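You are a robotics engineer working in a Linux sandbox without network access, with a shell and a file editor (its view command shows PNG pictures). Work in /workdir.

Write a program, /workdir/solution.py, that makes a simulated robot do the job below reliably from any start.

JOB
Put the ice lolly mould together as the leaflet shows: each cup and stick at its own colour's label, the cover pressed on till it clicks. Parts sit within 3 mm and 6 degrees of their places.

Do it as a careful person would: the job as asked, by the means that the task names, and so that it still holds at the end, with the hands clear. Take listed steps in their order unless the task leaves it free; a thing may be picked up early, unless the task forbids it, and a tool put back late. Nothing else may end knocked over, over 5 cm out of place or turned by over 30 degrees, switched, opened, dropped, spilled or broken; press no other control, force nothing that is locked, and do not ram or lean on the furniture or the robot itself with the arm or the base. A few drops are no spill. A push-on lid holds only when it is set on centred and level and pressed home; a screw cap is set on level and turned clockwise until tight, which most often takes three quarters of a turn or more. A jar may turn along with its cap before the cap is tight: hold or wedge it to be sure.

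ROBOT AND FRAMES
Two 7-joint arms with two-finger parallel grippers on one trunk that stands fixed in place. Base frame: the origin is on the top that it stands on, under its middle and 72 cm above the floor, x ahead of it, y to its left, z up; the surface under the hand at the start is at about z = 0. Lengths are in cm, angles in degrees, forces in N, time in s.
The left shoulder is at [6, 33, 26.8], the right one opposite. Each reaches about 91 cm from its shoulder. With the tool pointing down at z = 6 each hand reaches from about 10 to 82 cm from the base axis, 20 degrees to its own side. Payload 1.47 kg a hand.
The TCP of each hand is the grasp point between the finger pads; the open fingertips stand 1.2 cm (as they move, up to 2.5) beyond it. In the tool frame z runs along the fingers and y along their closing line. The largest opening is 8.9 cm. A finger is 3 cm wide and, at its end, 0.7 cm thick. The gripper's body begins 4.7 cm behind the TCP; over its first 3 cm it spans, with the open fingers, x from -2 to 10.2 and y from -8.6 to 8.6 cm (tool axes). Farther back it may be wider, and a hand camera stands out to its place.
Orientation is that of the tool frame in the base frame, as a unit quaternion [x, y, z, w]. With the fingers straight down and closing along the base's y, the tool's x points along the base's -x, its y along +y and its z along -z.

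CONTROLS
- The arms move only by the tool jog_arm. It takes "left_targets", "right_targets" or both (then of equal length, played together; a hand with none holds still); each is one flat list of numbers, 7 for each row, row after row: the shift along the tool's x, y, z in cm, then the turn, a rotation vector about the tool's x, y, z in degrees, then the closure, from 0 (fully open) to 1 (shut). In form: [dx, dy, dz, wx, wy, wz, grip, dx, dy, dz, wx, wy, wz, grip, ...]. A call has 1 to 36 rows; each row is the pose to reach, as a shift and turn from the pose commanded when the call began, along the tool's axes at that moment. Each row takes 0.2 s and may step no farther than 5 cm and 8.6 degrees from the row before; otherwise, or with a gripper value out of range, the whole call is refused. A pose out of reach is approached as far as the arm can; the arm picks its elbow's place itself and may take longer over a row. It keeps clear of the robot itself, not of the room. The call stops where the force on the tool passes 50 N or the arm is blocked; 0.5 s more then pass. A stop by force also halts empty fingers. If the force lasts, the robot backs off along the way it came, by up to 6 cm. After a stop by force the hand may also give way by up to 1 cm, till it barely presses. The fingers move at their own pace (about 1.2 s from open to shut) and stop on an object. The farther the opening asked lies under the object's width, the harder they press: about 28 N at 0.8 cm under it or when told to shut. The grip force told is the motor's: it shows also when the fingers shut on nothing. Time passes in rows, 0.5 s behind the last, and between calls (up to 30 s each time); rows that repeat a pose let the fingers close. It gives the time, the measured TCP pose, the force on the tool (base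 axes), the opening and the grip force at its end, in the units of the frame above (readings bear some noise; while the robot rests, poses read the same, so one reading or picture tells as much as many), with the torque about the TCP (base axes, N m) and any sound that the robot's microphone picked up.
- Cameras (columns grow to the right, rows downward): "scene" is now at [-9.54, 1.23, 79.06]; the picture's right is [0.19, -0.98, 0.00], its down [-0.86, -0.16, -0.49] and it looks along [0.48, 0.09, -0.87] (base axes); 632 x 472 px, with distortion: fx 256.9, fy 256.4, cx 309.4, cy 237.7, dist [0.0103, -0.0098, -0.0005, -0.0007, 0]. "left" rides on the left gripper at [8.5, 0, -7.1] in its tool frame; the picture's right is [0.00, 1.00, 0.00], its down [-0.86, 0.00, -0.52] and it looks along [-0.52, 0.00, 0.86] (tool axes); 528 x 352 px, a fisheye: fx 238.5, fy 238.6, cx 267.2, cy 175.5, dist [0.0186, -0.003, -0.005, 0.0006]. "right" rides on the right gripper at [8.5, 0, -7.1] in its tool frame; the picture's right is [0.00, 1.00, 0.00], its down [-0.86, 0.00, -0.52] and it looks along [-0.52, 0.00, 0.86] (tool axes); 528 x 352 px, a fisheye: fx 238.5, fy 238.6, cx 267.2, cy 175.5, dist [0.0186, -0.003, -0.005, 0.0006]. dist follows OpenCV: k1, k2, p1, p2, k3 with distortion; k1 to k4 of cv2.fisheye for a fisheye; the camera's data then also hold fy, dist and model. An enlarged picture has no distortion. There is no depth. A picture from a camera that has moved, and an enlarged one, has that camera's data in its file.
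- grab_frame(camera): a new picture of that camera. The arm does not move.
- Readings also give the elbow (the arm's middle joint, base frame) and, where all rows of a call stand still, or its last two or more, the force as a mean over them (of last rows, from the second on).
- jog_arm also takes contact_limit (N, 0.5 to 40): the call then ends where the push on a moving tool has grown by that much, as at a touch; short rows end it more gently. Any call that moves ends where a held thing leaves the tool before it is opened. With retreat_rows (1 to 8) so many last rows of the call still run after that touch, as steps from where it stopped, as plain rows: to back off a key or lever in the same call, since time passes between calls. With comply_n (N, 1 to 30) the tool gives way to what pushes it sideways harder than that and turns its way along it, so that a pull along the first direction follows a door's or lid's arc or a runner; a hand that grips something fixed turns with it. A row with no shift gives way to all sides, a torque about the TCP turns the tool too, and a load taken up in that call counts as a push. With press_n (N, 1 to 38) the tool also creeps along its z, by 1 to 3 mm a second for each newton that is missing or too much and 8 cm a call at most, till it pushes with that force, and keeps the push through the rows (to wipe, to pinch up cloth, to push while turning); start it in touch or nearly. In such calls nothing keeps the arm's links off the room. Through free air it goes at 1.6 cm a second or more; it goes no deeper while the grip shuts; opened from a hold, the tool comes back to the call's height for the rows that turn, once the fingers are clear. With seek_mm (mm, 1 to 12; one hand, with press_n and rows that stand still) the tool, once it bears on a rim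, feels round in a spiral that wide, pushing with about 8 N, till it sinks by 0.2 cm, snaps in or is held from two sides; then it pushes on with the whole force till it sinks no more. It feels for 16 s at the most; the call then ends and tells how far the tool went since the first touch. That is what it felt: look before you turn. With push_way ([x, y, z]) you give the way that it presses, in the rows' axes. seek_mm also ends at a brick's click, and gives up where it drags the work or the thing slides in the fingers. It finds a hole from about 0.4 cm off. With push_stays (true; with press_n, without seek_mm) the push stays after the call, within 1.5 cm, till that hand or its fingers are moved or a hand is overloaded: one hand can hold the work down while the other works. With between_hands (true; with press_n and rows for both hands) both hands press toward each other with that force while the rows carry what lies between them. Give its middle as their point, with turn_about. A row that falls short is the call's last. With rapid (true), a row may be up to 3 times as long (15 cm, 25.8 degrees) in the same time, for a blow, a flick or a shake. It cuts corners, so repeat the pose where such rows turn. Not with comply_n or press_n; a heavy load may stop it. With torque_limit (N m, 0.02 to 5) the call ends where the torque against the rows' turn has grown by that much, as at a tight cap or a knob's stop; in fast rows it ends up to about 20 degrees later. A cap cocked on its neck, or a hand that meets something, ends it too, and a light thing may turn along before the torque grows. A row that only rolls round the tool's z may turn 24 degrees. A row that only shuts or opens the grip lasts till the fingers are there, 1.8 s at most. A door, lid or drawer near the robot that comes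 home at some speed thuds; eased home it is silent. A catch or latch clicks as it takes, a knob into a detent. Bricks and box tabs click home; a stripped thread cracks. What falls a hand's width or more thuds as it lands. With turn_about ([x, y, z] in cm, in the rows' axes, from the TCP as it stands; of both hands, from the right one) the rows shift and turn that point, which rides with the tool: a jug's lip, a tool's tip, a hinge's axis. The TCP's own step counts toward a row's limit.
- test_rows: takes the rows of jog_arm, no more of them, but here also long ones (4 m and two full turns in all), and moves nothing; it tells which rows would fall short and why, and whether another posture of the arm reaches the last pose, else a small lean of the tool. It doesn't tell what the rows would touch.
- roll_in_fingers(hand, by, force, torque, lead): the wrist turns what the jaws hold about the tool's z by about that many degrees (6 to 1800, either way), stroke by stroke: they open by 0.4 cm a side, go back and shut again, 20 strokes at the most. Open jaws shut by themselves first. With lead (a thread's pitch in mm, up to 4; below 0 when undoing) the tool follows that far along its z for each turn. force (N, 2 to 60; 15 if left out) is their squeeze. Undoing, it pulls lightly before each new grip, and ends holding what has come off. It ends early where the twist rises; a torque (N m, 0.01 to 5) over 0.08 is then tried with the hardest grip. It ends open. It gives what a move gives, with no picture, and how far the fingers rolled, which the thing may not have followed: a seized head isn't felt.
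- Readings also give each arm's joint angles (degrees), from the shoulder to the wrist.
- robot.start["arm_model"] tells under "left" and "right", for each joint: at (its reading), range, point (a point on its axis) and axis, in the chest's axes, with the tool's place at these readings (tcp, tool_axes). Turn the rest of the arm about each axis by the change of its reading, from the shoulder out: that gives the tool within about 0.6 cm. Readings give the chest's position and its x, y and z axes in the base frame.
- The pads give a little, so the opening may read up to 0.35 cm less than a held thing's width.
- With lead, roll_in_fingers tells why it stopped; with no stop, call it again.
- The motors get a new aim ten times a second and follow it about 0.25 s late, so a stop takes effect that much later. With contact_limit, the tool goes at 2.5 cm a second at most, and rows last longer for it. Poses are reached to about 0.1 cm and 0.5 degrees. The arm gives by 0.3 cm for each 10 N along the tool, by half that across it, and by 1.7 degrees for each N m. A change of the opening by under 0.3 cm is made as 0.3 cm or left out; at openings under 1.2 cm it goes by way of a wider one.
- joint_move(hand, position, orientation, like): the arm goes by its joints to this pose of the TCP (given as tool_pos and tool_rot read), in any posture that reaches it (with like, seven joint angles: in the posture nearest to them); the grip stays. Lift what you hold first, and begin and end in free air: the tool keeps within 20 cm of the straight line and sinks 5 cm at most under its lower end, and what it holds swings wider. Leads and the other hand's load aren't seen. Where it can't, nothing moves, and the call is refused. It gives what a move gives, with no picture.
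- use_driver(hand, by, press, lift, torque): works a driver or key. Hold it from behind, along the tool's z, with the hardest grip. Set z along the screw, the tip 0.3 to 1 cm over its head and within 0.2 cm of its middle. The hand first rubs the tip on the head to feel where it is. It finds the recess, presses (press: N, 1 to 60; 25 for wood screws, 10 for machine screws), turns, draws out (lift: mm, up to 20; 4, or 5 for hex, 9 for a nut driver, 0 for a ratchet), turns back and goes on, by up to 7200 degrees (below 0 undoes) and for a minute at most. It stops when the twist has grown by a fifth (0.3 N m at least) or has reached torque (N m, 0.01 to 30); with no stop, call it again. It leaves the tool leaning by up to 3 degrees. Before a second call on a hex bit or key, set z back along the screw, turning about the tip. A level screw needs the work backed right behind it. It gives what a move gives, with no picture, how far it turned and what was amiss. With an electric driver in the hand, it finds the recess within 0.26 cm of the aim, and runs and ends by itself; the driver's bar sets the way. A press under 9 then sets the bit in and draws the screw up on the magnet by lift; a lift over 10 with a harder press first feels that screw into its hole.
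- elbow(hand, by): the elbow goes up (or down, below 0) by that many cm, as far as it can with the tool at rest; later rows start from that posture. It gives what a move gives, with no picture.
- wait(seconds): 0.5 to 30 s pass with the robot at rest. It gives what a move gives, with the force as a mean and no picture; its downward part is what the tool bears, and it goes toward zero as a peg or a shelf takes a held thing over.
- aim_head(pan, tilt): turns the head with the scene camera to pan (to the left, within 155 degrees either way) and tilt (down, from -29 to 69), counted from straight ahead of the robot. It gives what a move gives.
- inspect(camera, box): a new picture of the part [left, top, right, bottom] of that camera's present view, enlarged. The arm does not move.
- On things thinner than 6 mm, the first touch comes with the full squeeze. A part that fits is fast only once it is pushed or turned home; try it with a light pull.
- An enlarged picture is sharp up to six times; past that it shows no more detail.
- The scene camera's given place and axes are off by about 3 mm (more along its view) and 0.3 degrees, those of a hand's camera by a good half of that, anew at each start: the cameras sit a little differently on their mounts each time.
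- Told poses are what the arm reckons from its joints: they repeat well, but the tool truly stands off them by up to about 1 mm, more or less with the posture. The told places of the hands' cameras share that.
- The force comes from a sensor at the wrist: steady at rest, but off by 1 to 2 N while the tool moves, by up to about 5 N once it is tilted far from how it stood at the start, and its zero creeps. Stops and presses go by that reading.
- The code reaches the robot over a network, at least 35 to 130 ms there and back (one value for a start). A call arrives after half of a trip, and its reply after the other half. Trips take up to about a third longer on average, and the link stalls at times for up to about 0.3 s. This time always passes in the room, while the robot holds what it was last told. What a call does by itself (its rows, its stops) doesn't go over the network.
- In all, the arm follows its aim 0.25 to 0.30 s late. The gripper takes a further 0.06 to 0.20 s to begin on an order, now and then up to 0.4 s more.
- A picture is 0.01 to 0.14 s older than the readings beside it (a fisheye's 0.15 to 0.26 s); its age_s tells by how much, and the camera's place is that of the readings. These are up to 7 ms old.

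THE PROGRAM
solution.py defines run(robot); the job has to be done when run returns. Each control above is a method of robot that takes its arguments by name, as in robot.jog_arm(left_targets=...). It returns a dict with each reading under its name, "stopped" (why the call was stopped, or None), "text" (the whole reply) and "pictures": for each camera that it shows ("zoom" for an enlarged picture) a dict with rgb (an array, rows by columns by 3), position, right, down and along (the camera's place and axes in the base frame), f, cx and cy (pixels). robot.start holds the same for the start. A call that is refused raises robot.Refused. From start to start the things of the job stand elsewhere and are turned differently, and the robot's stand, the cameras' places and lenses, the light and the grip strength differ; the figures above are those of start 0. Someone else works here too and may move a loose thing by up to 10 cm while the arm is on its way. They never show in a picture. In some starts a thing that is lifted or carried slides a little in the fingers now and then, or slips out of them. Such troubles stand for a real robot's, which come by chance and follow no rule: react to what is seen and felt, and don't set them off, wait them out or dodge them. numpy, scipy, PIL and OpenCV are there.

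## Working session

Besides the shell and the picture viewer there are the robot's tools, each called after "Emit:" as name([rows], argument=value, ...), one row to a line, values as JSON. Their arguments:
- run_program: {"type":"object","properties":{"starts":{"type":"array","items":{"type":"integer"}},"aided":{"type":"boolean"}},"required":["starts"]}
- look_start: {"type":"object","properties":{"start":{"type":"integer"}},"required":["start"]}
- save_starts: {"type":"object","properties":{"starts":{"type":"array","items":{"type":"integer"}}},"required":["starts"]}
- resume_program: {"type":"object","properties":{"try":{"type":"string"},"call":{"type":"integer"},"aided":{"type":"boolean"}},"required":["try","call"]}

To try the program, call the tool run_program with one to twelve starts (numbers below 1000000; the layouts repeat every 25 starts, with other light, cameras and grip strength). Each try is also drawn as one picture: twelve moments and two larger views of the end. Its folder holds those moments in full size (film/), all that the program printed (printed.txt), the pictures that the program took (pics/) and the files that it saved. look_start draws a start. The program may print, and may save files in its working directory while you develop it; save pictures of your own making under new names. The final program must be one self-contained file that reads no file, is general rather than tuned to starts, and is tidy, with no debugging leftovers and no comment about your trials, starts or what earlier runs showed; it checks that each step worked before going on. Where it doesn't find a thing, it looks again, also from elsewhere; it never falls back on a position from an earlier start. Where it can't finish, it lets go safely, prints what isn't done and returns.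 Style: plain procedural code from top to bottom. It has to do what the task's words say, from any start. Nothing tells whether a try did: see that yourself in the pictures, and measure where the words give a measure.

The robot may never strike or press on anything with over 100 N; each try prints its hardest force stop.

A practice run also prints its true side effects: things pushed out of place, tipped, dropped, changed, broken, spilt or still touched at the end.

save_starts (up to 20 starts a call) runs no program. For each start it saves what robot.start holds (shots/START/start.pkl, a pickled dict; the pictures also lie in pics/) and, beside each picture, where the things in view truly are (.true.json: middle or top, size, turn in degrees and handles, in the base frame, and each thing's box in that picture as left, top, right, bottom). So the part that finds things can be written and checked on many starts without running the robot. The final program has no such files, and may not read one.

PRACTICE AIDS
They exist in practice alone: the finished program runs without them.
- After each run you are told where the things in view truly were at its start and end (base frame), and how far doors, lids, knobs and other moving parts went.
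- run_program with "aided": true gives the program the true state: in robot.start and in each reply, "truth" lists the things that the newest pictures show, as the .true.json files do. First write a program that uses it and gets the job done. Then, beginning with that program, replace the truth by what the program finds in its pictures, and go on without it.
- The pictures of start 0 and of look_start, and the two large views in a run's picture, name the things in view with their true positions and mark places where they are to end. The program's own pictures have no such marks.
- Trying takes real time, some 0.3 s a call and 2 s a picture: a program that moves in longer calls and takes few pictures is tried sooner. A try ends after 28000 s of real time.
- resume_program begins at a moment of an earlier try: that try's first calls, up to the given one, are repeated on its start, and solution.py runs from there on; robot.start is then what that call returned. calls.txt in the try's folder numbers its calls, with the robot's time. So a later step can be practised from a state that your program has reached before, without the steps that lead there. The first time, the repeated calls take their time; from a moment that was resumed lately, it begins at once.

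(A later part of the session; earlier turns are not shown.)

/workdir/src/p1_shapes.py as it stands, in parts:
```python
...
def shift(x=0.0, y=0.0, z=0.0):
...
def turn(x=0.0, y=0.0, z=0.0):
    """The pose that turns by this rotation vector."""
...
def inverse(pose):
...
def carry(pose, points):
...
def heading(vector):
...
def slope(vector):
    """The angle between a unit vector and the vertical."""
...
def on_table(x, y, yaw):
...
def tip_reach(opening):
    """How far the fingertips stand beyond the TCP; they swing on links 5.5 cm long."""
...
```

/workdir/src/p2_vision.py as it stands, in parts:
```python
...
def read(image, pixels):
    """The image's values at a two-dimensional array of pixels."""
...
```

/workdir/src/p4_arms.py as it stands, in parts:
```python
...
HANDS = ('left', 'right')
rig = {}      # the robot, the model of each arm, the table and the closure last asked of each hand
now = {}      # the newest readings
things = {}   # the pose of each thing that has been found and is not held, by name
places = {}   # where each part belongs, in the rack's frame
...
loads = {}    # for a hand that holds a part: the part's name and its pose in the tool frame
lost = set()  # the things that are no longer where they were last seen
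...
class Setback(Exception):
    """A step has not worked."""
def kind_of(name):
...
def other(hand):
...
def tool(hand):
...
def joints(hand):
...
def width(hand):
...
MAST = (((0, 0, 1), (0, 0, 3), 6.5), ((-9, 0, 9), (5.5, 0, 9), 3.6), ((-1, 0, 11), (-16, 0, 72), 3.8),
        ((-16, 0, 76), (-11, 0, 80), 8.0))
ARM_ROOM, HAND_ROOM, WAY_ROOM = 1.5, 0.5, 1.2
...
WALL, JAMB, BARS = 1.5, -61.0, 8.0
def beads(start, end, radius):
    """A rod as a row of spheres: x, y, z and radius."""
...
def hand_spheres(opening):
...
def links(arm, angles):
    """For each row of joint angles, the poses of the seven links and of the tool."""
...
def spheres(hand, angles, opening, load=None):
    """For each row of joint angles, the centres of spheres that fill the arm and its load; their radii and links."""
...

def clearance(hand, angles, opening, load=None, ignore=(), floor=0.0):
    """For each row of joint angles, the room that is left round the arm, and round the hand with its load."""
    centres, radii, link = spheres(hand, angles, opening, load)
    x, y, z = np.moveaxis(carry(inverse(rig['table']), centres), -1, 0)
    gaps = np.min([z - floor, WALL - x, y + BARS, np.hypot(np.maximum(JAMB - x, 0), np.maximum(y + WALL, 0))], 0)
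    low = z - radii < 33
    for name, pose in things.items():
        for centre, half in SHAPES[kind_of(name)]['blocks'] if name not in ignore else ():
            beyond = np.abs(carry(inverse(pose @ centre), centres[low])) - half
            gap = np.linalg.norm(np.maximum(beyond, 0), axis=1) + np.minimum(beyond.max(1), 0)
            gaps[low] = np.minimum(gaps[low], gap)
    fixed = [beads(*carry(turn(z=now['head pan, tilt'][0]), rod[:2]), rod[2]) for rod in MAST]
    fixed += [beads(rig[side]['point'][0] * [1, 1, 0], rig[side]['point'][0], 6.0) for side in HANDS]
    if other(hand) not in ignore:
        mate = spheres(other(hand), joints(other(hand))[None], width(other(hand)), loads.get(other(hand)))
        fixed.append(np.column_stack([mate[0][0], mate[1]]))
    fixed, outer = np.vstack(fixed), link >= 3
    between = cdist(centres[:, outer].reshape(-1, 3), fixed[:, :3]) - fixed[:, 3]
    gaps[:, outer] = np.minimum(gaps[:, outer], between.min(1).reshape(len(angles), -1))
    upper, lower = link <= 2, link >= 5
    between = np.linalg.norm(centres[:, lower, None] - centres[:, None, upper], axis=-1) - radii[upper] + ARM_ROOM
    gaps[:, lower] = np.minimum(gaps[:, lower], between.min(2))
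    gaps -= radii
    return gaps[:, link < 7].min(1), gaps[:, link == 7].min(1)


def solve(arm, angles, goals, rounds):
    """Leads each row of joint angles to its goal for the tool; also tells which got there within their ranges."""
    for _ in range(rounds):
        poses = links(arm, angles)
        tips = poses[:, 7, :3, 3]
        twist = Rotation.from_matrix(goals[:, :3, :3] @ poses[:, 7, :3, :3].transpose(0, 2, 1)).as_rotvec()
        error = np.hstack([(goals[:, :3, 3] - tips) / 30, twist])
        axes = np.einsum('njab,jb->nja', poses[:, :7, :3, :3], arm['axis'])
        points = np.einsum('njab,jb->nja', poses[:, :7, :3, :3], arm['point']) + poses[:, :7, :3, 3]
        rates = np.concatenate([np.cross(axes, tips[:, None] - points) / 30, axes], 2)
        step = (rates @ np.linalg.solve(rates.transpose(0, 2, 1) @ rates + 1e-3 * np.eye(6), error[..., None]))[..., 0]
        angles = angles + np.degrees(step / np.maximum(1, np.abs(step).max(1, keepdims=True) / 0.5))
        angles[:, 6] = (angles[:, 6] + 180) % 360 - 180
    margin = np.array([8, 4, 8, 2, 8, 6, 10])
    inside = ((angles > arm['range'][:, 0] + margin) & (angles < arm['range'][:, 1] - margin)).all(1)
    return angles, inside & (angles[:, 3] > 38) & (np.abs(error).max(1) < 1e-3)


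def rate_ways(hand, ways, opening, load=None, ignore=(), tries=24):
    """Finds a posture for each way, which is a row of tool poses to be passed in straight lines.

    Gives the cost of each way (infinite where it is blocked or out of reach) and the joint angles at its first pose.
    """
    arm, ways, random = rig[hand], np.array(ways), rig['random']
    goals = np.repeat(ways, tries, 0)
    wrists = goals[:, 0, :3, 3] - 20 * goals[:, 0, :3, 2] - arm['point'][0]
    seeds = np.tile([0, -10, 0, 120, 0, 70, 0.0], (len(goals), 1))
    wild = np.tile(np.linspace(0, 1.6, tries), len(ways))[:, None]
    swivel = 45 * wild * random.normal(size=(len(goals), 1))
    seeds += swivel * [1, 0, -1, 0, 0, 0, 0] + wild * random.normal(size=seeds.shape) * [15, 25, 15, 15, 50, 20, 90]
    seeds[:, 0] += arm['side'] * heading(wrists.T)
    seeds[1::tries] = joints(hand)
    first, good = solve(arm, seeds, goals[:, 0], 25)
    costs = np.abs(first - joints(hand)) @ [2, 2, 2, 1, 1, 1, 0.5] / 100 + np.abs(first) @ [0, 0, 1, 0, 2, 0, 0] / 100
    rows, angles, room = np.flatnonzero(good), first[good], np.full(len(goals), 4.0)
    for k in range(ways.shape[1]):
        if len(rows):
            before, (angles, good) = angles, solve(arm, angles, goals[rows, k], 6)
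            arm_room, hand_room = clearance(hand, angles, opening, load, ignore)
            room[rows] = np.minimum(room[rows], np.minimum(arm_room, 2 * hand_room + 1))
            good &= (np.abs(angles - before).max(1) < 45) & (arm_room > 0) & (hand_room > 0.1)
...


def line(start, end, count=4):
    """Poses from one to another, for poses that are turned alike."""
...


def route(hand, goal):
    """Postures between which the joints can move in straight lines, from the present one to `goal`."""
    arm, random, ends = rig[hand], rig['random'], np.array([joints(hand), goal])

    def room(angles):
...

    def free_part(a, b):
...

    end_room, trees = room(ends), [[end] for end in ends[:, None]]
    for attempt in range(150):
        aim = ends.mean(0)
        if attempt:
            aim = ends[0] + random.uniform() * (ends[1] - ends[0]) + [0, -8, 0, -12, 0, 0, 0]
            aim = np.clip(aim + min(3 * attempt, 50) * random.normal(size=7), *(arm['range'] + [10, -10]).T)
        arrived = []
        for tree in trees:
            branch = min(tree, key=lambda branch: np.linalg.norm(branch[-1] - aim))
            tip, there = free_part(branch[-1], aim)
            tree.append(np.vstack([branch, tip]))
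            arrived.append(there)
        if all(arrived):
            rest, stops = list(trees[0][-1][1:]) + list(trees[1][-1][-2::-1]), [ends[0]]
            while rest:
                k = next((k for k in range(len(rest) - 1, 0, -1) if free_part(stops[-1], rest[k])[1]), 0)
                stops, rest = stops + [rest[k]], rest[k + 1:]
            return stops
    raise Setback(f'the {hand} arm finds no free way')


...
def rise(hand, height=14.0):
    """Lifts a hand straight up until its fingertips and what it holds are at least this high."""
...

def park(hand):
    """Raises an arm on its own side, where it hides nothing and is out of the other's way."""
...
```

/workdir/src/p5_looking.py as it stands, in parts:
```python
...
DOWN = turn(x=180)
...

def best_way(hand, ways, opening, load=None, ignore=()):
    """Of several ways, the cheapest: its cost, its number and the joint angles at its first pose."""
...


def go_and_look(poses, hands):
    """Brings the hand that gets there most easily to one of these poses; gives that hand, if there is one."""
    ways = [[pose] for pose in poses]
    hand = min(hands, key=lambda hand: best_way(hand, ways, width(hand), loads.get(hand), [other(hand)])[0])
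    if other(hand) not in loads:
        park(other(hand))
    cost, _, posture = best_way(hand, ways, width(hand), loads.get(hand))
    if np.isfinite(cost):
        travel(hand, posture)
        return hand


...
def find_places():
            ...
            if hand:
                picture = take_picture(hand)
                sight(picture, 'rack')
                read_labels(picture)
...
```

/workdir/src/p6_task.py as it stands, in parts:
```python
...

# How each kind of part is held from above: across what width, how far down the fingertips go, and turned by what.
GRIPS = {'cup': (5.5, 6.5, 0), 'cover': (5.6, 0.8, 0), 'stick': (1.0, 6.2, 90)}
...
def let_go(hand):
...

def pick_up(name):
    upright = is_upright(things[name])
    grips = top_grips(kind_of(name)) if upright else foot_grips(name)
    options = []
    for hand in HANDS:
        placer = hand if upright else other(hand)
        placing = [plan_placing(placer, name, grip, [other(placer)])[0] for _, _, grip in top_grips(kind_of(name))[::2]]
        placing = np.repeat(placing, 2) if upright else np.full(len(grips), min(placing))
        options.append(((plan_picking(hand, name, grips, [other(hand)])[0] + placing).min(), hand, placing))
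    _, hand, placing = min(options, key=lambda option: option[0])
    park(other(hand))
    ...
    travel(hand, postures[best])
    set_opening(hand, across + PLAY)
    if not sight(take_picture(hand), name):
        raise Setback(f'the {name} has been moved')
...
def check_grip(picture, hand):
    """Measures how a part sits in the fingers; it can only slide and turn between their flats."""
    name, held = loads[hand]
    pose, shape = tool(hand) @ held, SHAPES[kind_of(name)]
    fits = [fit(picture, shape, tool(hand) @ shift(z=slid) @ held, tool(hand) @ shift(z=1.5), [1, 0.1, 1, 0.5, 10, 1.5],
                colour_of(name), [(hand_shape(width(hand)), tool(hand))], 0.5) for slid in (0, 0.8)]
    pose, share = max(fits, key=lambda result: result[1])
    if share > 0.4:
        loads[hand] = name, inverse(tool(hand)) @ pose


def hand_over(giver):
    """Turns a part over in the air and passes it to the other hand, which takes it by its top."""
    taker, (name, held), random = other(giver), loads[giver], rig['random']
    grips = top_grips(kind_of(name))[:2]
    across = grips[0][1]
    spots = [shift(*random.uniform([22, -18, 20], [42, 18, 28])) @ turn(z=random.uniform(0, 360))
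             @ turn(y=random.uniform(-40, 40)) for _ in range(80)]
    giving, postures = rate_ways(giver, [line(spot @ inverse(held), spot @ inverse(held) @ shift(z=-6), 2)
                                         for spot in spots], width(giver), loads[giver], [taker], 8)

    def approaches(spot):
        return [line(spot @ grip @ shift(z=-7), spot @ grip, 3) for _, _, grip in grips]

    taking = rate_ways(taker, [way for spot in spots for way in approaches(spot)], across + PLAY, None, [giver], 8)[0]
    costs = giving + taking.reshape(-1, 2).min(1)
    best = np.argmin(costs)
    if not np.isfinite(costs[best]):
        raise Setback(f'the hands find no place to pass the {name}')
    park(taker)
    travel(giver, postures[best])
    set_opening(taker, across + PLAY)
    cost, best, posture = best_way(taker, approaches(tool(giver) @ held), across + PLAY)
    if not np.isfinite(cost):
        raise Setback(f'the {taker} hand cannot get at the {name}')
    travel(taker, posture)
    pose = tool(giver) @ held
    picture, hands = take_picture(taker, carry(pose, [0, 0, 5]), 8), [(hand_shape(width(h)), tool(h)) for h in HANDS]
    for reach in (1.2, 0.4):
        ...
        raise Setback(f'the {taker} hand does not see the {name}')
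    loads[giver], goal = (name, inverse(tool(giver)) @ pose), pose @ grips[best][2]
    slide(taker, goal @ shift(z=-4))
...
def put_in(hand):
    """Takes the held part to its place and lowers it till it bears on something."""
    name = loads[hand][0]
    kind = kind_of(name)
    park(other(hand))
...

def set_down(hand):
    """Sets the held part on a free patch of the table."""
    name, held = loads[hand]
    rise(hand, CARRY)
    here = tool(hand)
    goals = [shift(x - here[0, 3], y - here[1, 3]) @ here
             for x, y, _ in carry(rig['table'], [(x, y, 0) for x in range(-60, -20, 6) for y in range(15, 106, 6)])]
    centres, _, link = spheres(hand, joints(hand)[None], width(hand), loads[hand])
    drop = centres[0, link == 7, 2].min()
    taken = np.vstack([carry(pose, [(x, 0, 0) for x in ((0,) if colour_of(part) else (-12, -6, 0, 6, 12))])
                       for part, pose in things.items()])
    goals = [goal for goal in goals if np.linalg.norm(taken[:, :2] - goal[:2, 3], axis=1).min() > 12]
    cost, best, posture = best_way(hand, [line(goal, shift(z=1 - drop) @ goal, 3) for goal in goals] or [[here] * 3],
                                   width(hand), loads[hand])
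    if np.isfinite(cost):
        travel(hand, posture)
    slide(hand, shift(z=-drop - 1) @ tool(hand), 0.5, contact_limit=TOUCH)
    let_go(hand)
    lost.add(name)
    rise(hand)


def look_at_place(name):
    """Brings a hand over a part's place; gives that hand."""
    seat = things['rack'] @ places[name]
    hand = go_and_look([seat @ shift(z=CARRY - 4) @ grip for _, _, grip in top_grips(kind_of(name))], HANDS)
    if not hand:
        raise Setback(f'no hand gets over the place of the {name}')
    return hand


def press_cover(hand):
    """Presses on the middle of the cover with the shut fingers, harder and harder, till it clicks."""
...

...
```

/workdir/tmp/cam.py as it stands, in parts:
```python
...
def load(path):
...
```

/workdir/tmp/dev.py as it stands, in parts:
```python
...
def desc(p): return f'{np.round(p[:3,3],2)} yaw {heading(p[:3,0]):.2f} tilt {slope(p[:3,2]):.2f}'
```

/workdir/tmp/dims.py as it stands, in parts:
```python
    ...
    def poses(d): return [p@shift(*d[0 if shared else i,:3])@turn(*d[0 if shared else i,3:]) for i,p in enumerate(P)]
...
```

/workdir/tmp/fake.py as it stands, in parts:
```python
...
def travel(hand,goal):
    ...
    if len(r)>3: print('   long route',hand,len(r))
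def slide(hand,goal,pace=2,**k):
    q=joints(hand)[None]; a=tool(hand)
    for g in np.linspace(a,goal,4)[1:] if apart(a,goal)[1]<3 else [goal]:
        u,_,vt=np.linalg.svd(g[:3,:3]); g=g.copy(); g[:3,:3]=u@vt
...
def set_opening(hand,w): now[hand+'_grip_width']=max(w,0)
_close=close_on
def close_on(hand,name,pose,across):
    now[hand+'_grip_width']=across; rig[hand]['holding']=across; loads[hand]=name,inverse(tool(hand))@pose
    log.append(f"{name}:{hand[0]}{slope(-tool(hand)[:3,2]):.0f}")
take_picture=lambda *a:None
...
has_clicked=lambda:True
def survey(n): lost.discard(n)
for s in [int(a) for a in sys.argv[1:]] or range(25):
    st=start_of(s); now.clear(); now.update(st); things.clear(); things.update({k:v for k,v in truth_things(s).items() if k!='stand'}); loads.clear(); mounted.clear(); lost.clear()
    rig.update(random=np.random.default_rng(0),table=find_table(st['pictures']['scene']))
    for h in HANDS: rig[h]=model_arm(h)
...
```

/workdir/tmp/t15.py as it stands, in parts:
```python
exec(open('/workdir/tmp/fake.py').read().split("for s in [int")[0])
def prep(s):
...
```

```bash
cd /workdir; python - <<'E'
p='src/p4_arms.py'; s=open(p).read()
a=s.index('def clearance('); b=s.index('def solve(')
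s=s[:a]+'''def clearance(hand, angles, opening, load=None, target=None, mate=None, floor=0.0):
    """For each row of joint angles, the room that is left round the arm, and round the hand with its load.

    The thing named `target` does not count. `mate` holds the postures of the other arm, if not its present one.
    """
    centres, radii, link = spheres(hand, angles, opening, load)
    x, y, z = np.moveaxis(carry(inverse(rig['table']), centres), -1, 0)
    gaps = np.min([z - floor, WALL - x, y + BARS, np.hypot(np.maximum(JAMB - x, 0), np.maximum(y + WALL, 0))], 0)
    low = z - radii < 33
    for name, pose in things.items():
        for centre, half in SHAPES[kind_of(name)]['blocks'] if name != target else ():
            beyond = np.abs(carry(inverse(pose @ centre), centres[low])) - half
            gap = np.linalg.norm(np.maximum(beyond, 0), axis=1) + np.minimum(beyond.max(1), 0)
            gaps[low] = np.minimum(gaps[low], gap)
    fixed = [beads(*carry(turn(z=now['head pan, tilt'][0]), rod[:2]), rod[2]) for rod in MAST]
    fixed += [beads(rig[side]['point'][0] * [1, 1, 0], rig[side]['point'][0], 6.0) for side in HANDS]
    for posture in [joints(other(hand))] if mate is None else mate:
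        balls, sizes, _ = spheres(other(hand), posture[None], width(other(hand)), loads.get(other(hand)))
        fixed.append(np.column_stack([balls[0], sizes]))
    fixed = np.vstack(fixed)
    for k in np.flatnonzero(link >= 1):
        others = fixed if link[k] >= 3 else fixed[np.linalg.norm(fixed[:, :2] - rig[hand]['point'][0, :2], axis=1) > 1]
        gaps[:, k] = np.minimum(gaps[:, k], (cdist(centres[:, k], others[:, :3]) - others[:, 3]).min(1))
    upper, lower = link <= 2, link >= 5
    between = np.linalg.norm(centres[:, lower, None] - centres[:, None, upper], axis=-1) - radii[upper] + ARM_ROOM
    gaps[:, lower] = np.minimum(gaps[:, lower], between.min(2))
    gaps -= radii
    return gaps[:, link < 7].min(1), gaps[:, link == 7].min(1)


'''+s[b:]
a=s.index('def rate_ways('); b=s.index('def line(')
s=s[:a]+'''def rate_ways(hand, ways, opening, load=None, target=None, mate=None, tries=30):
    """Finds postures for each way, which is a row of tool poses to be passed in straight lines.

    Gives the cost of each way (infinite where it is blocked or out of reach) and the joint angles at its poses.
    Where a way leads down, the load is meant to touch and does not count.
    """
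    arm, ways, random = rig[hand], np.array(ways), rig['random']
    goals = np.repeat(ways, tries, 0)
    wrists = goals[:, 0, :3, 3] - 20 * goals[:, 0, :3, 2] - arm['point'][0]
    seeds = np.tile([0, -10, 0, 120, 0, 70, 0.0], (len(goals), 1))
    seeds[2::6, 3:6], seeds[5::6, 3:6] = (150, 160, -60), (150, -160, -60)
    wild = np.tile(np.linspace(0, 1.4, tries), len(ways))[:, None]
    swivel = 45 * wild * random.normal(size=(len(goals), 1))
    seeds += swivel * [1, 0, -1, 0, 0, 0, 0] + wild * random.normal(size=seeds.shape) * [15, 20, 15, 10, 30, 15, 90]
    seeds[:, 0] += arm['side'] * heading(wrists.T)
    seeds[1::tries] = joints(hand)
    angles, good = solve(arm, seeds, goals[:, 0], 25)
    costs = (np.abs(angles - joints(hand)) @ [2, 2, 2, 1, 1, 1, 0.5] + np.abs(angles) @ [0, 0, 1, 0, 2, 0, 0]) / 100
    rows, room = np.flatnonzero(good), np.full(len(goals), 4.0)
    postures = np.repeat(angles[:, None], ways.shape[1], 1)
    for k in range(ways.shape[1]):
        if len(rows):
            before = postures[rows, max(k - 1, 0)]
            postures[rows, k], good = solve(arm, before, goals[rows, k], 6)
            aloft = ways[0, k, 2, 3] > ways[0, 0, 2, 3] - 1
            arm_room, hand_room = clearance(hand, postures[rows, k], opening, load if aloft else None, target, mate)
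            room[rows] = np.minimum(room[rows], np.minimum(arm_room, 2 * hand_room + 1))
            rows = rows[good & (np.abs(postures[rows, k] - before).max(1) < 45) & (arm_room > 0) & (hand_room > 0.05)]
    costs = np.where(np.isin(np.arange(len(goals)), rows), costs + 4 - room, np.inf).reshape(len(ways), tries)
    return costs.min(1), postures[costs.argmin(1) + tries * np.arange(len(ways))]


'''+s[b:]
a=s.index("    end_room, trees = "); b=s.index("    raise Setback(f'the {hand} arm finds no free way')")
s=s[:a]+'''    end_room, trees = room(ends), [[end] for end in ends[:, None]]
    for attempt in range(400):
        aim = ends[1]
        if attempt:
            aim = ends[0] + random.uniform() * (ends[1] - ends[0]) + [0, -8, 0, -12, 0, 0, 0]
            aim = np.clip(aim + random.uniform(5, min(10 + 2 * attempt, 70)) * random.normal(size=7), *limits)
        for tree in trees[::-1 if attempt % 2 else 1]:
            branch = min(tree, key=lambda branch: np.linalg.norm(branch[-1] - aim))
            aim, arrived = free_part(branch[-1], aim)
            tree.append(np.vstack([branch, aim]))
        if arrived:
            rest, stops = list(trees[0][-1][1:]) + list(trees[1][-1][-2::-1]), [ends[0]]
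            while rest:
                k = next((k for k in range(len(rest) - 1, 0, -1) if free_part(stops[-1], rest[k])[1]), 0)
                stops, rest = stops + [rest[k]], rest[k + 1:]
            return stops
'''+s[b:]
s=s.replace("""    arm, random, ends = rig[hand], rig['random'], np.array([joints(hand), goal])
""","""    limits, random, ends = (rig[hand]['range'] + [10, -10]).T, rig['random'], np.array([joints(hand), goal])
""")
a=s.index('def park(')
s=s[:a]+'''def park(hand, mate=()):
    """Raises an arm on its own side, where it hides nothing and leaves room for these postures of the other."""
    options = np.array([[swing, lean, 0, 45 + lean, 0, 135, roll] for swing in range(-140, 141, 10)
                        for lean in (-15, 0) for roll in (np.clip(joints(hand)[6], -150, 150), -90, 0, 90)], float)
    costs = 1 + np.abs(options - joints(hand)).sum(1) / 100
    if tool(hand)[2, 3] > 55:
        options, costs = np.vstack([joints(hand), options]), np.r_[0, costs]
    room = np.minimum(*clearance(hand, options, width(hand), loads.get(hand), mate=[joints(other(hand)), *mate]))
    best = options[np.argmin(costs + np.abs(options[:, 0] + 25) / 30 - 4 * np.minimum(room, 2.5))]
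    if np.abs(best - joints(hand)).max() > 1:
        rise(hand)
        travel(hand, best)


def best_way(hand, ways, opening, load=None, target=None, mate=None):
    """Of several ways, the cheapest: its cost, its number and the joint angles at its poses."""
    costs, postures = rate_ways(hand, ways, opening, load, target, mate)
    best = int(np.argmin(costs))
    return costs[best], best, postures[best]


def start_way(hand, ways, opening, target=None, extra=0.0):
    """Parks the other arm and goes to the start of the best of these ways; gives its number, or None."""
    for mate in ([], None):
        costs, postures = rate_ways(hand, ways, opening, loads.get(hand), target, mate)
        best = int(np.argmin(costs + extra))
        if not np.isfinite(costs[best]):
            return None
        if mate is not None and other(hand) not in loads:
            park(other(hand), postures[best])
    travel(hand, postures[best, 0])
    return best
'''
open(p,'w').write(s)

p='src/p5_looking.py'; s=open(p).read()
a=s.index('def best_way('); b=s.index('def survey(')
s=s[:a]+'''def go_and_look(poses, hands):
    """Brings the hand that gets there most easily to one of these poses; gives that hand, if there is one."""
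    ways = [[pose] for pose in poses]
    for hand in sorted(hands, key=lambda hand: best_way(hand, ways, width(hand), loads.get(hand), mate=[])[0]):
        if start_way(hand, ways, width(hand)) is not None:
            return hand
    return None


'''+s[b:]
open(p,'w').write(s)

p='src/p6_task.py'; s=open(p).read()
a=s.index('# How each kind'); b=s.index('def close_on(')
s=s[:a]+'''# How each kind of part may be held by its top: a cost, the width that the fingers close on, and where their tips go.
GRIPS = {'cup': ((0, 5.5, shift(z=6.5)), (8, 3.3, shift(z=6.5) @ turn(z=90))),
         'cover': ((0, 5.6, shift(z=0.8)), (3, 5.6, shift(x=-3, z=0.8)), (3, 5.6, shift(x=3, z=0.8))),
         'stick': ((0, 1.0, shift(z=6.2) @ turn(z=90)), (8, 2.2, shift(z=6.2)))}
# The height of a part's foot while it is carried, and just before it goes into its place.
CARRY, HOVER = 14.5, {'cup': 9.0, 'cover': 10.6, 'stick': 10.0}
PLAY, TOUCH = 2.0, 3.0


def leaning(tips, across):
    """Grips with the fingertips at this pose, either way round, upright or leaning: each with its cost."""
    return [(cost, tips @ shift(z=abs(lean) / 45) @ turn(z=flip) @ DOWN @ turn(y=lean) @ shift(z=-tip_reach(across)))
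            for cost, lean in ((0, 0), (4, -20), (7, 15)) for flip in (0, 180)]


def grips_for(name):
    """The ways to pick a part up, as (cost, width, grips); a part that is not upright is taken near its foot."""
    pose = things[name]
    if is_upright(pose):
        return [(cost, across, leaning(tips, across)) for cost, across, tips in GRIPS[kind_of(name)]]
    axis = int(abs(pose[2, 1]) < 0.5)
    across = {'cup': (2.45, 4.45), 'cover': (5.6, 5.6), 'stick': (0.3, 1.3)}[kind_of(name)][axis]
    x, y, z = carry(pose, [6, 0, 1.5] if name == 'cover' else [0, 0, 2.5])
    tips = shift(x, y, max(z - 1.2, 0.3)) @ turn(z=heading(pose[:3, axis]) + 90)
    return [(0, across, leaning(inverse(pose) @ tips, across))]


def is_upright(pose):
    return slope(pose[:3, 2]) < 35


def placing_ways(name, grip):
    """Ways that show the rack from beside it and then lead a part, held in this grip, into its place."""
    ways = []
    for flip, side in itertools.product((0, 180), (-9, 9)):
        seat = things['rack'] @ places[name] @ turn(z=flip)
        over = shift(z=CARRY - seat[2, 3]) @ seat @ grip
        beside = things['rack'] @ shift(z=CARRY) @ turn(z=flip) @ grip @ shift(y=side)
        ways.append(line(shift(z=over[2, 3] - beside[2, 3]) @ beside, over, 3)[:-1] + line(over, seat @ grip, 3))
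    return ways


def picking_plans(name):
    """For each hand and width of grip: the least cost, the hand, the width, the grips, their ways and their costs."""
    plans = []
    for cost, across, grips in grips_for(name):
        for hand in HANDS:
            if plans and min(plan[0] for plan in plans) < cost + 4:
                continue
            extra = cost + np.array([lean_cost for lean_cost, _ in grips], float)
            if is_upright(things[name]):
                placing = [best_way(hand, placing_ways(name, grip), across + PLAY, (name, inverse(grip)), name, [])[0]
                           for _, grip in grips[::2]]
                extra += np.minimum(np.repeat(placing, 2), 60 if kind_of(name) == 'stick' else 20)
            ways = [line(shift(z=CARRY - 1) @ things[name] @ grip, things[name] @ grip) for _, grip in grips]
            costs = rate_ways(hand, ways, across + PLAY, None, name, [])[0] + extra
            plans.append((costs.min(), hand, across, [grip for _, grip in grips], ways, extra))
    return sorted(plans, key=lambda plan: plan[0])


'''+s[b:]
a=s.index('def pick_up('); b=s.index('    set_opening(hand, across + PLAY)\n    if not sight')
s=s[:a]+'''def pick_up(name):
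    for _, hand, across, grips, ways, extra in picking_plans(name):
        best = start_way(hand, ways, across + PLAY, name, extra)
        if best is not None:
            break
    else:
        lost.add(name)
        raise Setback(f'neither hand can get at the {name}')
    grip = grips[best]
'''+s[b:]
a=s.index('def hand_over('); b=s.index("    pose = tool(giver) @ held\n    picture, hands")
s=s[:a]+'''def hand_over(giver):
    """Turns a part over in the air and passes it to the other hand, which takes it by its top."""
    taker, (name, held), random = other(giver), loads[giver], rig['random']
    _, across, tips = GRIPS[kind_of(name)][0]
    grips = [grip for _, grip in leaning(tips, across)[:2]]

    def approaches(spot):
        return [line(spot @ grip @ shift(z=-7), spot @ grip, 3) for grip in grips]

    spots = [shift(*random.uniform([22, -18, 22], [42, 18, 30])) @ turn(z=random.uniform(0, 360))
             @ turn(y=random.uniform(-45, 45)) for _ in range(80)]
    offers = [line(spot @ inverse(held), spot @ inverse(held) @ shift(z=-6), 2) for spot in spots]
    giving, postures = rate_ways(giver, offers, width(giver), loads[giver], None, [], 10)
    taking = rate_ways(taker, sum(map(approaches, spots), []), across + PLAY, None, None, [], 10)[0]
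    costs = {k: giving[k] + best_way(taker, approaches(spots[k]), across + PLAY, mate=postures[k, :1])[0]
             for k in np.argsort(giving + taking.reshape(-1, 2).min(1))[:12]}
    best = min(costs, key=costs.get)
    if not np.isfinite(costs[best]):
        raise Setback(f'the hands find no place to pass the {name}')
    park(taker, postures[best])
    travel(giver, postures[best, 0])
    set_opening(taker, across + PLAY)
    best = start_way(taker, approaches(tool(giver) @ held), across + PLAY)
    if best is None:
        raise Setback(f'the {taker} hand cannot get at the {name}')
'''+s[b:]
s=s.replace("pose @ grips[best][2]","pose @ grips[best]")
a=s.index("    name = loads[hand][0]\n    kind = kind_of(name)"); b=s.index("    picture = take_picture(hand)\n    check_grip")
s=s[:a]+'''    name, held = loads[hand]
    kind, ways = kind_of(name), placing_ways(name, inverse(held))
    best = start_way(hand, ways, width(hand) + PLAY)
    if best is None:
        set_down(hand)
        raise Setback(f'the {name} has to be gripped anew to reach its place')
    seat = ways[best][-1] @ held
'''+s[b:]
a=s.index('def set_down('); b=s.index('def press_cover(')
s=s[:a]+'''def set_down(hand):
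    """Sets the held part on a free patch of the table, where both hands reach it."""
    name, held = loads[hand]
    rise(hand, CARRY)
    centres, _, link = spheres(hand, joints(hand)[None], width(hand), loads[hand])
    drop = centres[0, link == 7, 2].min()
    lengths = {'leaflet': 24, 'rack': 12, 'cover': 12}
    taken = [carry(pose, np.linspace([-1, 0, 0], [1, 0, 0], 9) * lengths.get(part, 0)) for part, pose in things.items()]
    taken = np.vstack(taken + [(0, 0, 0), (12, 0, 0), (12, 33, 0), (12, -33, 0)])
    spots = carry(rig['table'], [(x, y, 0) for x in range(-62, -15, 4) for y in range(14, 107, 4)])
    merits = np.minimum(cdist(spots, taken).min(1), 18) - np.linalg.norm(spots - [33, 0, 0], axis=1) / 6
    middle = (tool(hand) @ held)[:3, 3] * [1, 1, 0]
    goals = [shift(*spot) @ turn(z=yaw) @ shift(*-middle) @ tool(hand)
             for spot in spots[np.argsort(-merits)[:3]] for yaw in (0, 90, 180, 270)]
    start_way(hand, [line(goal, shift(z=1 - drop) @ goal, 3) for goal in goals], width(hand) + PLAY)
    slide(hand, shift(z=-drop - 1) @ tool(hand), 0.5, contact_limit=TOUCH)
    let_go(hand)
    lost.add(name)
    rise(hand)


def look_at_place(name):
    """Brings a hand over a part's place; gives that hand."""
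    _, across, tips = GRIPS[kind_of(name)][0]
    over = things['rack'] @ places[name] @ shift(z=CARRY - 4)
    hand = go_and_look([over @ grip for _, grip in leaning(tips, across)[:4]], HANDS)
    if not hand:
        raise Setback(f'no hand gets over the place of the {name}')
    return hand


'''+s[b:]
open(p,'w').write(s)
p='tmp/fake.py'; s=open(p).read()
s=s.replace('''log.append(f"{name}:{hand[0]}{slope(-tool(hand)[:3,2]):.0f}")''','''log.append(f"{name}:{hand[0]}{slope(-tool(hand)[:3,2]):.0f}"+('' if across==GRIPS[kind_of(name)][0][1] else f'/{across}')+('F' if joints(hand)[5]<0 else ''))''')
s=s.replace("def slide(hand,goal,pace=2,**k):\n","""def slide(hand,goal,pace=2,**k):
    if hand in loads and k and (goal@loads[hand][1])[2,3]<0: goal=shift(z=-(goal@loads[hand][1])[2,3])@goal
""")
s=s.replace("    rig.update(random","    if s==6: things['purple stick']=on_table(12,-38,30)@RESTS[-1][1]\n    rig.update(random")
open(p,'w').write(s)
E
cat > tmp/ff.sh <<'E'
cd /workdir
export OMP_NUM_THREADS=1 OPENBLAS_NUM_THREADS=1
timeout 570 python tmp/fake.py 0 1 2 3 4 5 6 7 8 9 10 11 12 > tmp/f1.txt 2>&1 &
timeout 570 python tmp/fake.py 13 14 15 16 17 18 19 20 21 22 23 24 > tmp/f2.txt 2>&1; wait; cat tmp/f1.txt tmp/f2.txt | uniq -c | cut -c1-220
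E
sh tmp/ff.sh
```

```text
      1 0 left left yellowC:l0 purpleC:l0 greenC:l0 orangeC:l0 cover:l0 yellowS:l0 purpleS:l20 greenS:l0/1.3 greenS:r23 orangeS:r0 126 13
      1 1 left left yellowC:l0 purpleC:l0 greenC:l0 orangeC:l0 cover:l0 yellowS:l0 purpleS:r0/1.3 purpleS:l2 greenS:l0 orangeS:l0 126 14
      1 2 left left yellowC:l0 purpleC:l0 greenC:l0 orangeC:l20 cover:l0 yellowS:l0 purpleS:r0 greenS:r0/1.3 greenS:l32 orangeS:l0 129 14
      1 3 left left yellowC:l0 purpleC:l0 greenC:l0 orangeC:l0 cover:l0 yellowS:l0 purpleS:l0 greenS:l0 orangeS:l0 114 13
      1    long route right 5
      1    long route right 4
      1 4 right right yellowC:l0 purpleC:l0 greenC:l0 orangeC:l20 cover:l0 yellowS:l0 purpleS:l0 greenS:l0 orangeS:l0 123 13
      1 5 right right yellowC:l0 purpleC:l0 greenC:l0 orangeC:l0 cover:l0 yellowS:l0 purpleS:l0/1.3 purpleS:r29 greenS:r0 orangeS:r0 133 16
      1    long route right 4
      9 Trying again: neither hand can get at the purple stick.
      1    FAIL purple stick neither hand can get at the purple stick
      1 6 left left yellowC:l0 purpleC:l0 greenC:l0 orangeC:l0 cover:r0 yellowS:l0 greenS:l0 orangeS:l0 113 14
      1    long route right 4
      1 7 left left yellowC:l0 purpleC:l0 greenC:l0 orangeC:l0 cover:l0 yellowS:l0 purpleS:l0/1.3 purpleS:r18 greenS:r0 orangeS:r0 119 15
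      2    long route right 4
      9 Trying again: neither hand can get at the green stick.
      1    FAIL green stick neither hand can get at the green stick
      1 8 right right yellowC:l0 purpleC:l0 greenC:l0 orangeC:l0 cover:r0 yellowS:l0 purpleS:l0 orangeS:l0 126 19
      9 Trying again: the hands find no place to pass the purple stick.
      1    FAIL purple stick the hands find no place to pass the purple stick
      1 9 left left yellowC:l0 purpleC:l0 greenC:l0 orangeC:l20 cover:l0 yellowS:r0 purpleS:r20/1.3 greenS:r0 orangeS:r0 110 22
      1 10 left left yellowC:l0 purpleC:l0 greenC:l0 orangeC:l0 cover:l0 yellowS:l0 purpleS:l0 greenS:l0 orangeS:l0 116 14
      1    long route right 4
      7 Trying again: the right arm finds no free way.
      1    long route right 4
      1 11 left left yellowC:l0 purpleC:l0 greenC:l0 orangeC:l0 cover:l0 yellowS:l0 purpleS:r0/1.3 purpleS:l1 greenS:l0 orangeS:l0 136 42
      1 12 left left yellowC:l0 purpleC:l0 greenC:l0 orangeC:l20 cover:l0 yellowS:l0 purpleS:r0 greenS:r0 orangeS:r0 115 13
      1 Trying again: the yellow cup has to be gripped anew to reach its place.
      1    slide not ok left [[64.7 52.9 -0.5 37.5  0.4 89.7 27.4]] [ 35.4 -28.8  23.2]
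      1 13 left left yellowC:l20/3.3 yellowC:l0 purpleC:l0 greenC:l0 orangeC:l0 cover:l0 yellowS:l0 purpleS:r0/1.3 purpleS:l3 greenS:l0 orangeS:r0 149 15
      1 14 left left yellowC:l0 purpleC:l0 greenC:l0 orangeC:l0 cover:l0 yellowS:r0 purpleS:r0 greenS:r0 orangeS:r0 116 12
      1    long route right 6
      1 15 left left yellowC:l0 purpleC:l0 greenC:l0 orangeC:l0 cover:r0 yellowS:r0 purpleS:l0 greenS:l0 orangeS:l0 131 15
      1    slide not ok left [[69.3 59.  -0.6 35.3  0.6 85.8 77.9]] [ 31.  -32.5  17.9]
      1    long route left 5
      1 16 left left yellowC:l0 purpleC:l0 greenC:l0 orangeC:l0 cover:l0 yellowS:l0 purpleS:l0/1.3 purpleS:r14 greenS:r0 orangeS:r0 125 15
      1 17 left left yellowC:l0 purpleC:l0 greenC:l0 orangeC:l0 cover:l0 yellowS:l0 purpleS:r0/1.3 purpleS:l5 greenS:l0 orangeS:l0 126 12
      1 18 left left yellowC:l0 purpleC:l20 greenC:l0 orangeC:l0 cover:l0 yellowS:l0 purpleS:l0 greenS:l0 orangeS:l0 113 13
      1 19 left left yellowC:l0 purpleC:l0 greenC:l0 orangeC:l0 cover:l0 yellowS:r0 purpleS:r0/1.3 purpleS:l2 greenS:l0 orangeS:l0/1.3 orangeS:r23 135 14
      1 20 left left yellowC:l0 purpleC:l0 greenC:l0 orangeC:l0 cover:l0 yellowS:r0 purpleS:r0/1.3 purpleS:l40 greenS:l0 orangeS:r0 131 14
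      1    long route right 4
      1 21 left left yellowC:l0 purpleC:l0 greenC:l0 orangeC:l0 cover:l0 yellowS:l0 purpleS:r0/1.3 purpleS:l37 greenS:l0 orangeS:l0 126 14
      3 Trying again: the left arm finds no free way.
      1 22 left left yellowC:l0 purpleC:l0 greenC:l0 orangeC:l0 cover:l0 yellowS:r0 purpleS:r0 greenS:r0 orangeS:l0/1.3 orangeS:r13 134 28
      1    long route right 4
      1    long route left 4
      1    long route right 4
      1 23 left left yellowC:l0 purpleC:l0 greenC:l0 orangeC:l0 cover:l0 yellowS:l0 purpleS:l0/1.3 purpleS:r16 greenS:r0 orangeS:l0 129 16
      1 24 left left yellowC:l0 purpleC:l0 greenC:l0 orangeC:l0 cover:l0 yellowS:l0 purpleS:r0/1.3 purpleS:l42 greenS:l0 orangeS:l0 127 13
```

```bash
cd /workdir; cat > tmp/t16.py <<'E'
src=open('/workdir/tmp/fake.py').read()
a,b=src.split("for s in [int")
exec(a)
_route=route
def route(hand,goal):
    try: return _route(hand,goal)
    except Setback:
        e=np.array([joints(hand),goal]); print('   NOWAY',hand,e[0],e[1],clearance(hand,e,width(hand),loads.get(hand),floor=10),'mate',joints(other(hand)),links(rig[hand],e)[:,7,:3,3].ravel()); raise
_pp=picking_plans
def picking_plans(n):
    p=_pp(n); print('   plans',n,desc(things[n]),[(round(x[0],1),x[1],x[2]) for x in p]); return p
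exec("for s in [int"+b)
E
python tmp/t16.py 8 9 11 22 | uniq | cut -c1-330 | grep -v "cup\|cover"
```

```text
   long route right 4
   long route right 4
   plans yellow stick [ 43.3 -11.8   0.6] yaw -84.00 tilt 0.00 [(np.float64(7.8), 'left', 1.0), (np.float64(8.7), 'right', 1.0)]
   plans purple stick [ 44.3 -21.7   0.6] yaw -84.00 tilt 0.00 [(np.float64(6.5), 'left', 1.0), (np.float64(15.2), 'right', 1.0)]
   plans green stick [42.9  1.4  2.7] yaw 180.00 tilt 104.00 [(np.float64(inf), 'left', 1.3), (np.float64(inf), 'right', 1.3)]
Trying again: neither hand can get at the green stick.
   plans green stick [42.9  1.4  2.7] yaw 180.00 tilt 104.00 [(np.float64(inf), 'left', 1.3), (np.float64(inf), 'right', 1.3)]
Trying again: neither hand can get at the green stick.
   plans green stick [42.9  1.4  2.7] yaw 180.00 tilt 104.00 [(np.float64(inf), 'left', 1.3), (np.float64(inf), 'right', 1.3)]
Trying again: neither hand can get at the green stick.
   plans green stick [42.9  1.4  2.7] yaw 180.00 tilt 104.00 [(np.float64(inf), 'left', 1.3), (np.float64(inf), 'right', 1.3)]
Trying again: neither hand can get at the green stick.
   plans green stick [42.9  1.4  2.7] yaw 180.00 tilt 104.00 [(np.float64(inf), 'left', 1.3), (np.float64(inf), 'right', 1.3)]
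Trying again: neither hand can get at the green stick.
   plans green stick [42.9  1.4  2.7] yaw 180.00 tilt 104.00 [(np.float64(inf), 'left', 1.3), (np.float64(inf), 'right', 1.3)]
Trying again: neither hand can get at the green stick.
   plans green stick [42.9  1.4  2.7] yaw 180.00 tilt 104.00 [(np.float64(inf), 'left', 1.3), (np.float64(inf), 'right', 1.3)]
Trying again: neither hand can get at the green stick.
   plans green stick [42.9  1.4  2.7] yaw 180.00 tilt 104.00 [(np.float64(inf), 'left', 1.3), (np.float64(inf), 'right', 1.3)]
Trying again: neither hand can get at the green stick.
   plans green stick [42.9  1.4  2.7] yaw 180.00 tilt 104.00 [(np.float64(inf), 'left', 1.3), (np.float64(inf), 'right', 1.3)]
Trying again: neither hand can get at the green stick.
   plans green stick [42.9  1.4  2.7] yaw 180.00 tilt 104.00 [(np.float64(inf), 'left', 1.3), (np.float64(inf), 'right', 1.3)]
   FAIL green stick neither hand can get at the green stick
   plans orange stick [ 43.8 -16.8   0.6] yaw -84.00 tilt 0.00 [(np.float64(3.9), 'left', 1.0)]
   plans yellow stick [ 41.8 -31.    0.6] yaw -76.00 tilt 0.00 [(np.float64(9.3), 'right', 1.0), (np.float64(inf), 'left', 1.0)]
   plans purple stick [ 23.3 -40.5   2.7] yaw 69.00 tilt 104.00 [(np.float64(8.3), 'right', 1.3), (np.float64(10.2), 'left', 1.3)]
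Trying again: the hands find no place to pass the purple stick.
   FAIL purple stick the hands find no place to pass the purple stick
   plans green stick [ 40.7 -26.1   0.6] yaw -76.00 tilt 0.00 [(np.float64(5.0), 'right', 1.0), (np.float64(12.2), 'left', 1.0)]
   plans orange stick [ 43.  -35.8   0.6] yaw -76.00 tilt 0.00 [(np.float64(4.6), 'right', 1.0), (np.float64(inf), 'left', 1.0)]
   plans yellow stick [43.5 -8.4  0.6] yaw -107.00 tilt 0.00 [(np.float64(5.4), 'left', 1.0), (np.float64(10.3), 'right', 1.0)]
   plans purple stick [ 56.8 -25.4   2.7] yaw -130.00 tilt 104.00 [(np.float64(7.0), 'right', 1.3), (np.float64(inf), 'left', 1.3)]
   long route right 4
   NOWAY right [ 92.6  55.5 -37.5  78.3 -48.6 124.3 -60.5] [-10.  -15.    0.   30.    0.  135.  -60.5] (array([4.2, 3.8]), array([4.4, 2.9])) mate [49.  15.4  0.7 73.7 -0.5 91.5 65.4] [ 39.4  -1.3  29.3  23.5 -36.1  74. ]
Trying again: the right arm finds no free way.
   NOWAY right [ 92.6  55.5 -37.5  78.3 -48.6 124.3 -60.5] [-10.  -15.    0.   30.    0.  135.  -60.5] (array([4.2, 3.8]), array([4.4, 2.9])) mate [49.  15.4  0.7 73.7 -0.5 91.5 65.4] [ 39.4  -1.3  29.3  23.5 -36.1  74. ]
Trying again: the right arm finds no free way.
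   NOWAY right [ 92.6  55.5 -37.5  78.3 -48.6 124.3 -60.5] [-10.  -15.    0.   30.    0.  135.  -60.5] (array([4.2, 3.8]), array([4.4, 2.9])) mate [49.  15.4  0.7 73.7 -0.5 91.5 65.4] [ 39.4  -1.3  29.3  23.5 -36.1  74. ]
Trying again: the right arm finds no free way.
   NOWAY right [ 92.6  55.5 -37.5  78.3 -48.6 124.3 -60.5] [-10.  -15.    0.   30.    0.  135.  -60.5] (array([4.2, 3.8]), array([4.4, 2.9])) mate [49.  15.4  0.7 73.7 -0.5 91.5 65.4] [ 39.4  -1.3  29.3  23.5 -36.1  74. ]
Trying again: the right arm finds no free way.
   NOWAY right [ 92.6  55.5 -37.5  78.3 -48.6 124.3 -60.5] [-10.  -15.    0.   30.    0.  135.  -60.5] (array([4.2, 3.8]), array([4.4, 2.9])) mate [49.  15.4  0.7 73.7 -0.5 91.5 65.4] [ 39.4  -1.3  29.3  23.5 -36.1  74. ]
Trying again: the right arm finds no free way.
   NOWAY right [ 92.6  55.5 -37.5  78.3 -48.6 124.3 -60.5] [-10.  -15.    0.   30.    0.  135.  -60.5] (array([4.2, 3.8]), array([4.4, 2.9])) mate [49.  15.4  0.7 73.7 -0.5 91.5 65.4] [ 39.4  -1.3  29.3  23.5 -36.1  74. ]
Trying again: the right arm finds no free way.
   NOWAY right [ 92.6  55.5 -37.5  78.3 -48.6 124.3 -60.5] [-10.  -15.    0.   30.    0.  135.  -60.5] (array([4.2, 3.8]), array([4.4, 2.9])) mate [49.  15.4  0.7 73.7 -0.5 91.5 65.4] [ 39.4  -1.3  29.3  23.5 -36.1  74. ]
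Trying again: the right arm finds no free way.
   long route right 4
   plans green stick [45.  -3.7  0.6] yaw -107.00 tilt 0.00 [(np.float64(4.3), 'left', 1.0), (np.float64(9.7), 'right', 1.0)]
   plans orange stick [ 42.  -13.2   0.6] yaw -107.00 tilt 0.00 [(np.float64(4.3), 'left', 1.0), (np.float64(11.0), 'right', 1.0)]
   plans yellow stick [ 39.9 -31.3   0.6] yaw -92.00 tilt 0.00 [(np.float64(9.4), 'right', 1.0), (np.float64(11.6), 'left', 1.0)]
   plans purple stick [ 39.6 -41.3   0.6] yaw -92.00 tilt 0.00 [(np.float64(3.9), 'right', 1.0), (np.float64(inf), 'left', 1.0)]
   plans green stick [ 40.1 -26.4   0.6] yaw -92.00 tilt 0.00 [(np.float64(3.7), 'right', 1.0), (np.float64(8.7), 'left', 1.0)]
   plans orange stick [ 19.6 -32.9   2.7] yaw -30.00 tilt 104.00 [(np.float64(5.6), 'left', 1.3), (np.float64(8.0), 'right', 1.3)]
   NOWAY left [ 64.8  41.7  17.8 108.1 -87.3 136.4 145.8] [-20.    0.    0.   45.    0.  135.  145.8] (array([-1.1, 10.3]), array([ 4.4, 15.3])) mate [ 44.9  -8.    0.8 108.6  -1.5  66.9  97.3] [36.5 -1.5 26.1 35.7 43.8 61.1]
Trying again: the left arm finds no free way.
   NOWAY left [ 64.8  41.7  17.8 108.1 -87.3 136.4 145.8] [-20.    0.    0.   45.    0.  135.  145.8] (array([-1.1, 10.3]), array([ 4.4, 15.3])) mate [ 44.9  -8.    0.8 108.6  -1.5  66.9  97.3] [36.5 -1.5 26.1 35.7 43.8 61.1]
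Trying again: the left arm finds no free way.
   NOWAY left [ 64.8  41.7  17.8 108.1 -87.3 136.4 145.8] [-20.    0.    0.   45.    0.  135.  145.8] (array([-1.1, 10.3]), array([ 4.4, 15.3])) mate [ 44.9  -8.    0.8 108.6  -1.5  66.9  97.3] [36.5 -1.5 26.1 35.7 43.8 61.1]
Trying again: the left arm finds no free way.
```

```bash
cd /workdir; cat > tmp/t17.py <<'E'
exec(open('/workdir/tmp/t15.py').read().split("def why")[0])
for s in range(25):
    prep(s)
    for n,p in list(things.items()):
        if 'stick' in n and not is_upright(p):
            keep=dict(things)
            for m in PARTS:
                if m!=n and 'stick' not in m: things[m]=things['rack']@places[m]
            _,across,grips=grips_for(n)[0]; out=[]
            for c,g in grips:
                sp=hand_spheres(across+2); P=carry(p@g,sp[:,:3]); best=(9,'')
                for m,pose in things.items():
                    if m==n: continue
                    for centre,half in SHAPES[kind_of(m)]['blocks']:
                        b=np.abs(carry(inverse(pose@centre),P))-half
                        d=(np.linalg.norm(np.maximum(b,0),axis=1)+np.minimum(b.max(1),0)-sp[:,3]); best=min(best,(round(d.min(),1),m+str(d.argmin())))
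                out.append(best)
            print(s,n,'in rack frame',desc(inverse(things['rack'])@p),[(float(a),b) for a,b in out])
            things.update(keep)
E
python tmp/t17.py | cut -c1-260
```

```text
0 green stick in rack frame [ -5.1 -17.4   2.7] yaw -137.00 tilt 104.00 [(9.0, ''), (7.1, 'rack40'), (9.0, ''), (4.1, 'rack40'), (8.9, 'rack16'), (9.0, '')]
1 purple stick in rack frame [-39.  -17.1   2.7] yaw 146.00 tilt 104.00 [(9.0, ''), (9.0, ''), (9.0, ''), (9.0, ''), (9.0, ''), (9.0, '')]
2 green stick in rack frame [ 15.2 -13.3   2.7] yaw 5.00 tilt 104.00 [(5.3, 'rack34'), (5.3, 'rack15'), (4.9, 'orange stick40'), (4.1, 'rack15'), (4.4, 'rack34'), (6.5, 'rack15')]
5 purple stick in rack frame [43.1 -0.3  2.7] yaw 68.00 tilt 104.00 [(9.0, ''), (9.0, ''), (9.0, ''), (9.0, ''), (9.0, ''), (9.0, '')]
   long route right 4
7 purple stick in rack frame [-42.    1.1   2.7] yaw 159.00 tilt 104.00 [(8.6, 'orange stick39'), (2.7, 'orange stick40'), (9.0, ''), (-0.9, 'orange stick40'), (5.4, 'orange stick39'), (6.4, 'orange stick40')]
8 green stick in rack frame [15.6  3.4  2.7] yaw -90.00 tilt 104.00 [(-2.3, 'cover15'), (-2.3, 'cover34'), (-2.3, 'cover15'), (-1.7, 'cover34'), (-2.2, 'cover15'), (-2.4, 'cover34')]
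9 purple stick in rack frame [ 36.4 -19.3   2.7] yaw 157.00 tilt 104.00 [(9.0, ''), (9.0, ''), (6.7, 'green stick40'), (9.0, ''), (9.0, ''), (9.0, '')]
11 purple stick in rack frame [-41.7   9.6   2.7] yaw 107.00 tilt 104.00 [(9.0, ''), (9.0, ''), (9.0, ''), (9.0, ''), (9.0, ''), (9.0, '')]
13 purple stick in rack frame [48.4  0.5  2.7] yaw -170.00 tilt 104.00 [(2.9, 'orange stick40'), (8.9, 'orange stick39'), (-0.7, 'orange stick40'), (9.0, ''), (6.6, 'orange stick40'), (5.7, 'orange stick39')]
16 purple stick in rack frame [-37.   24.7   2.7] yaw -96.00 tilt 104.00 [(8.0, 'orange stick34'), (8.0, 'orange stick15'), (6.4, 'orange stick34'), (9.0, ''), (9.0, ''), (6.8, 'orange stick15')]
17 purple stick in rack frame [44.4 23.   2.7] yaw -93.00 tilt 104.00 [(9.0, ''), (9.0, ''), (7.9, 'orange stick40'), (9.0, ''), (9.0, ''), (9.0, '')]
19 orange stick in rack frame [-27.6  10.5   2.7] yaw -94.00 tilt 104.00 [(2.2, 'yellow stick40'), (7.3, 'yellow stick39'), (0.0, 'yellow stick40'), (9.0, ''), (5.4, 'yellow stick40'), (4.4, 'yellow stick39')]
19 purple stick in rack frame [-47.9 -13.3   2.7] yaw 88.00 tilt 104.00 [(9.0, ''), (9.0, ''), (9.0, ''), (9.0, ''), (9.0, ''), (9.0, '')]
20 purple stick in rack frame [43.  -8.6  2.7] yaw 92.00 tilt 104.00 [(6.2, 'orange stick34'), (6.2, 'orange stick15'), (5.4, 'orange stick34'), (7.0, 'orange stick15'), (6.8, 'orange stick34'), (5.6, 'orange stick15')]
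   long route right 4
21 purple stick in rack frame [45.   9.   2.7] yaw 136.00 tilt 104.00 [(9.0, ''), (9.0, ''), (9.0, ''), (9.0, ''), (9.0, ''), (9.0, '')]
22 orange stick in rack frame [ 26.7 -22.6   2.7] yaw 60.00 tilt 104.00 [(6.0, 'purple stick40'), (9.0, ''), (2.1, 'purple stick40'), (9.0, ''), (9.0, ''), (8.6, 'purple stick39')]
23 purple stick in rack frame [43.8 -1.4  2.7] yaw -50.00 tilt 104.00 [(9.0, ''), (6.7, 'orange stick40'), (9.0, ''), (4.7, 'orange stick40'), (7.7, 'orange stick16'), (8.7, 'orange stick40')]
24 purple stick in rack frame [ 40.6 -23.1   2.7] yaw 89.00 tilt 104.00 [(9.0, ''), (9.0, ''), (8.1, 'orange stick40'), (9.0, ''), (9.0, ''), (9.0, '')]
```

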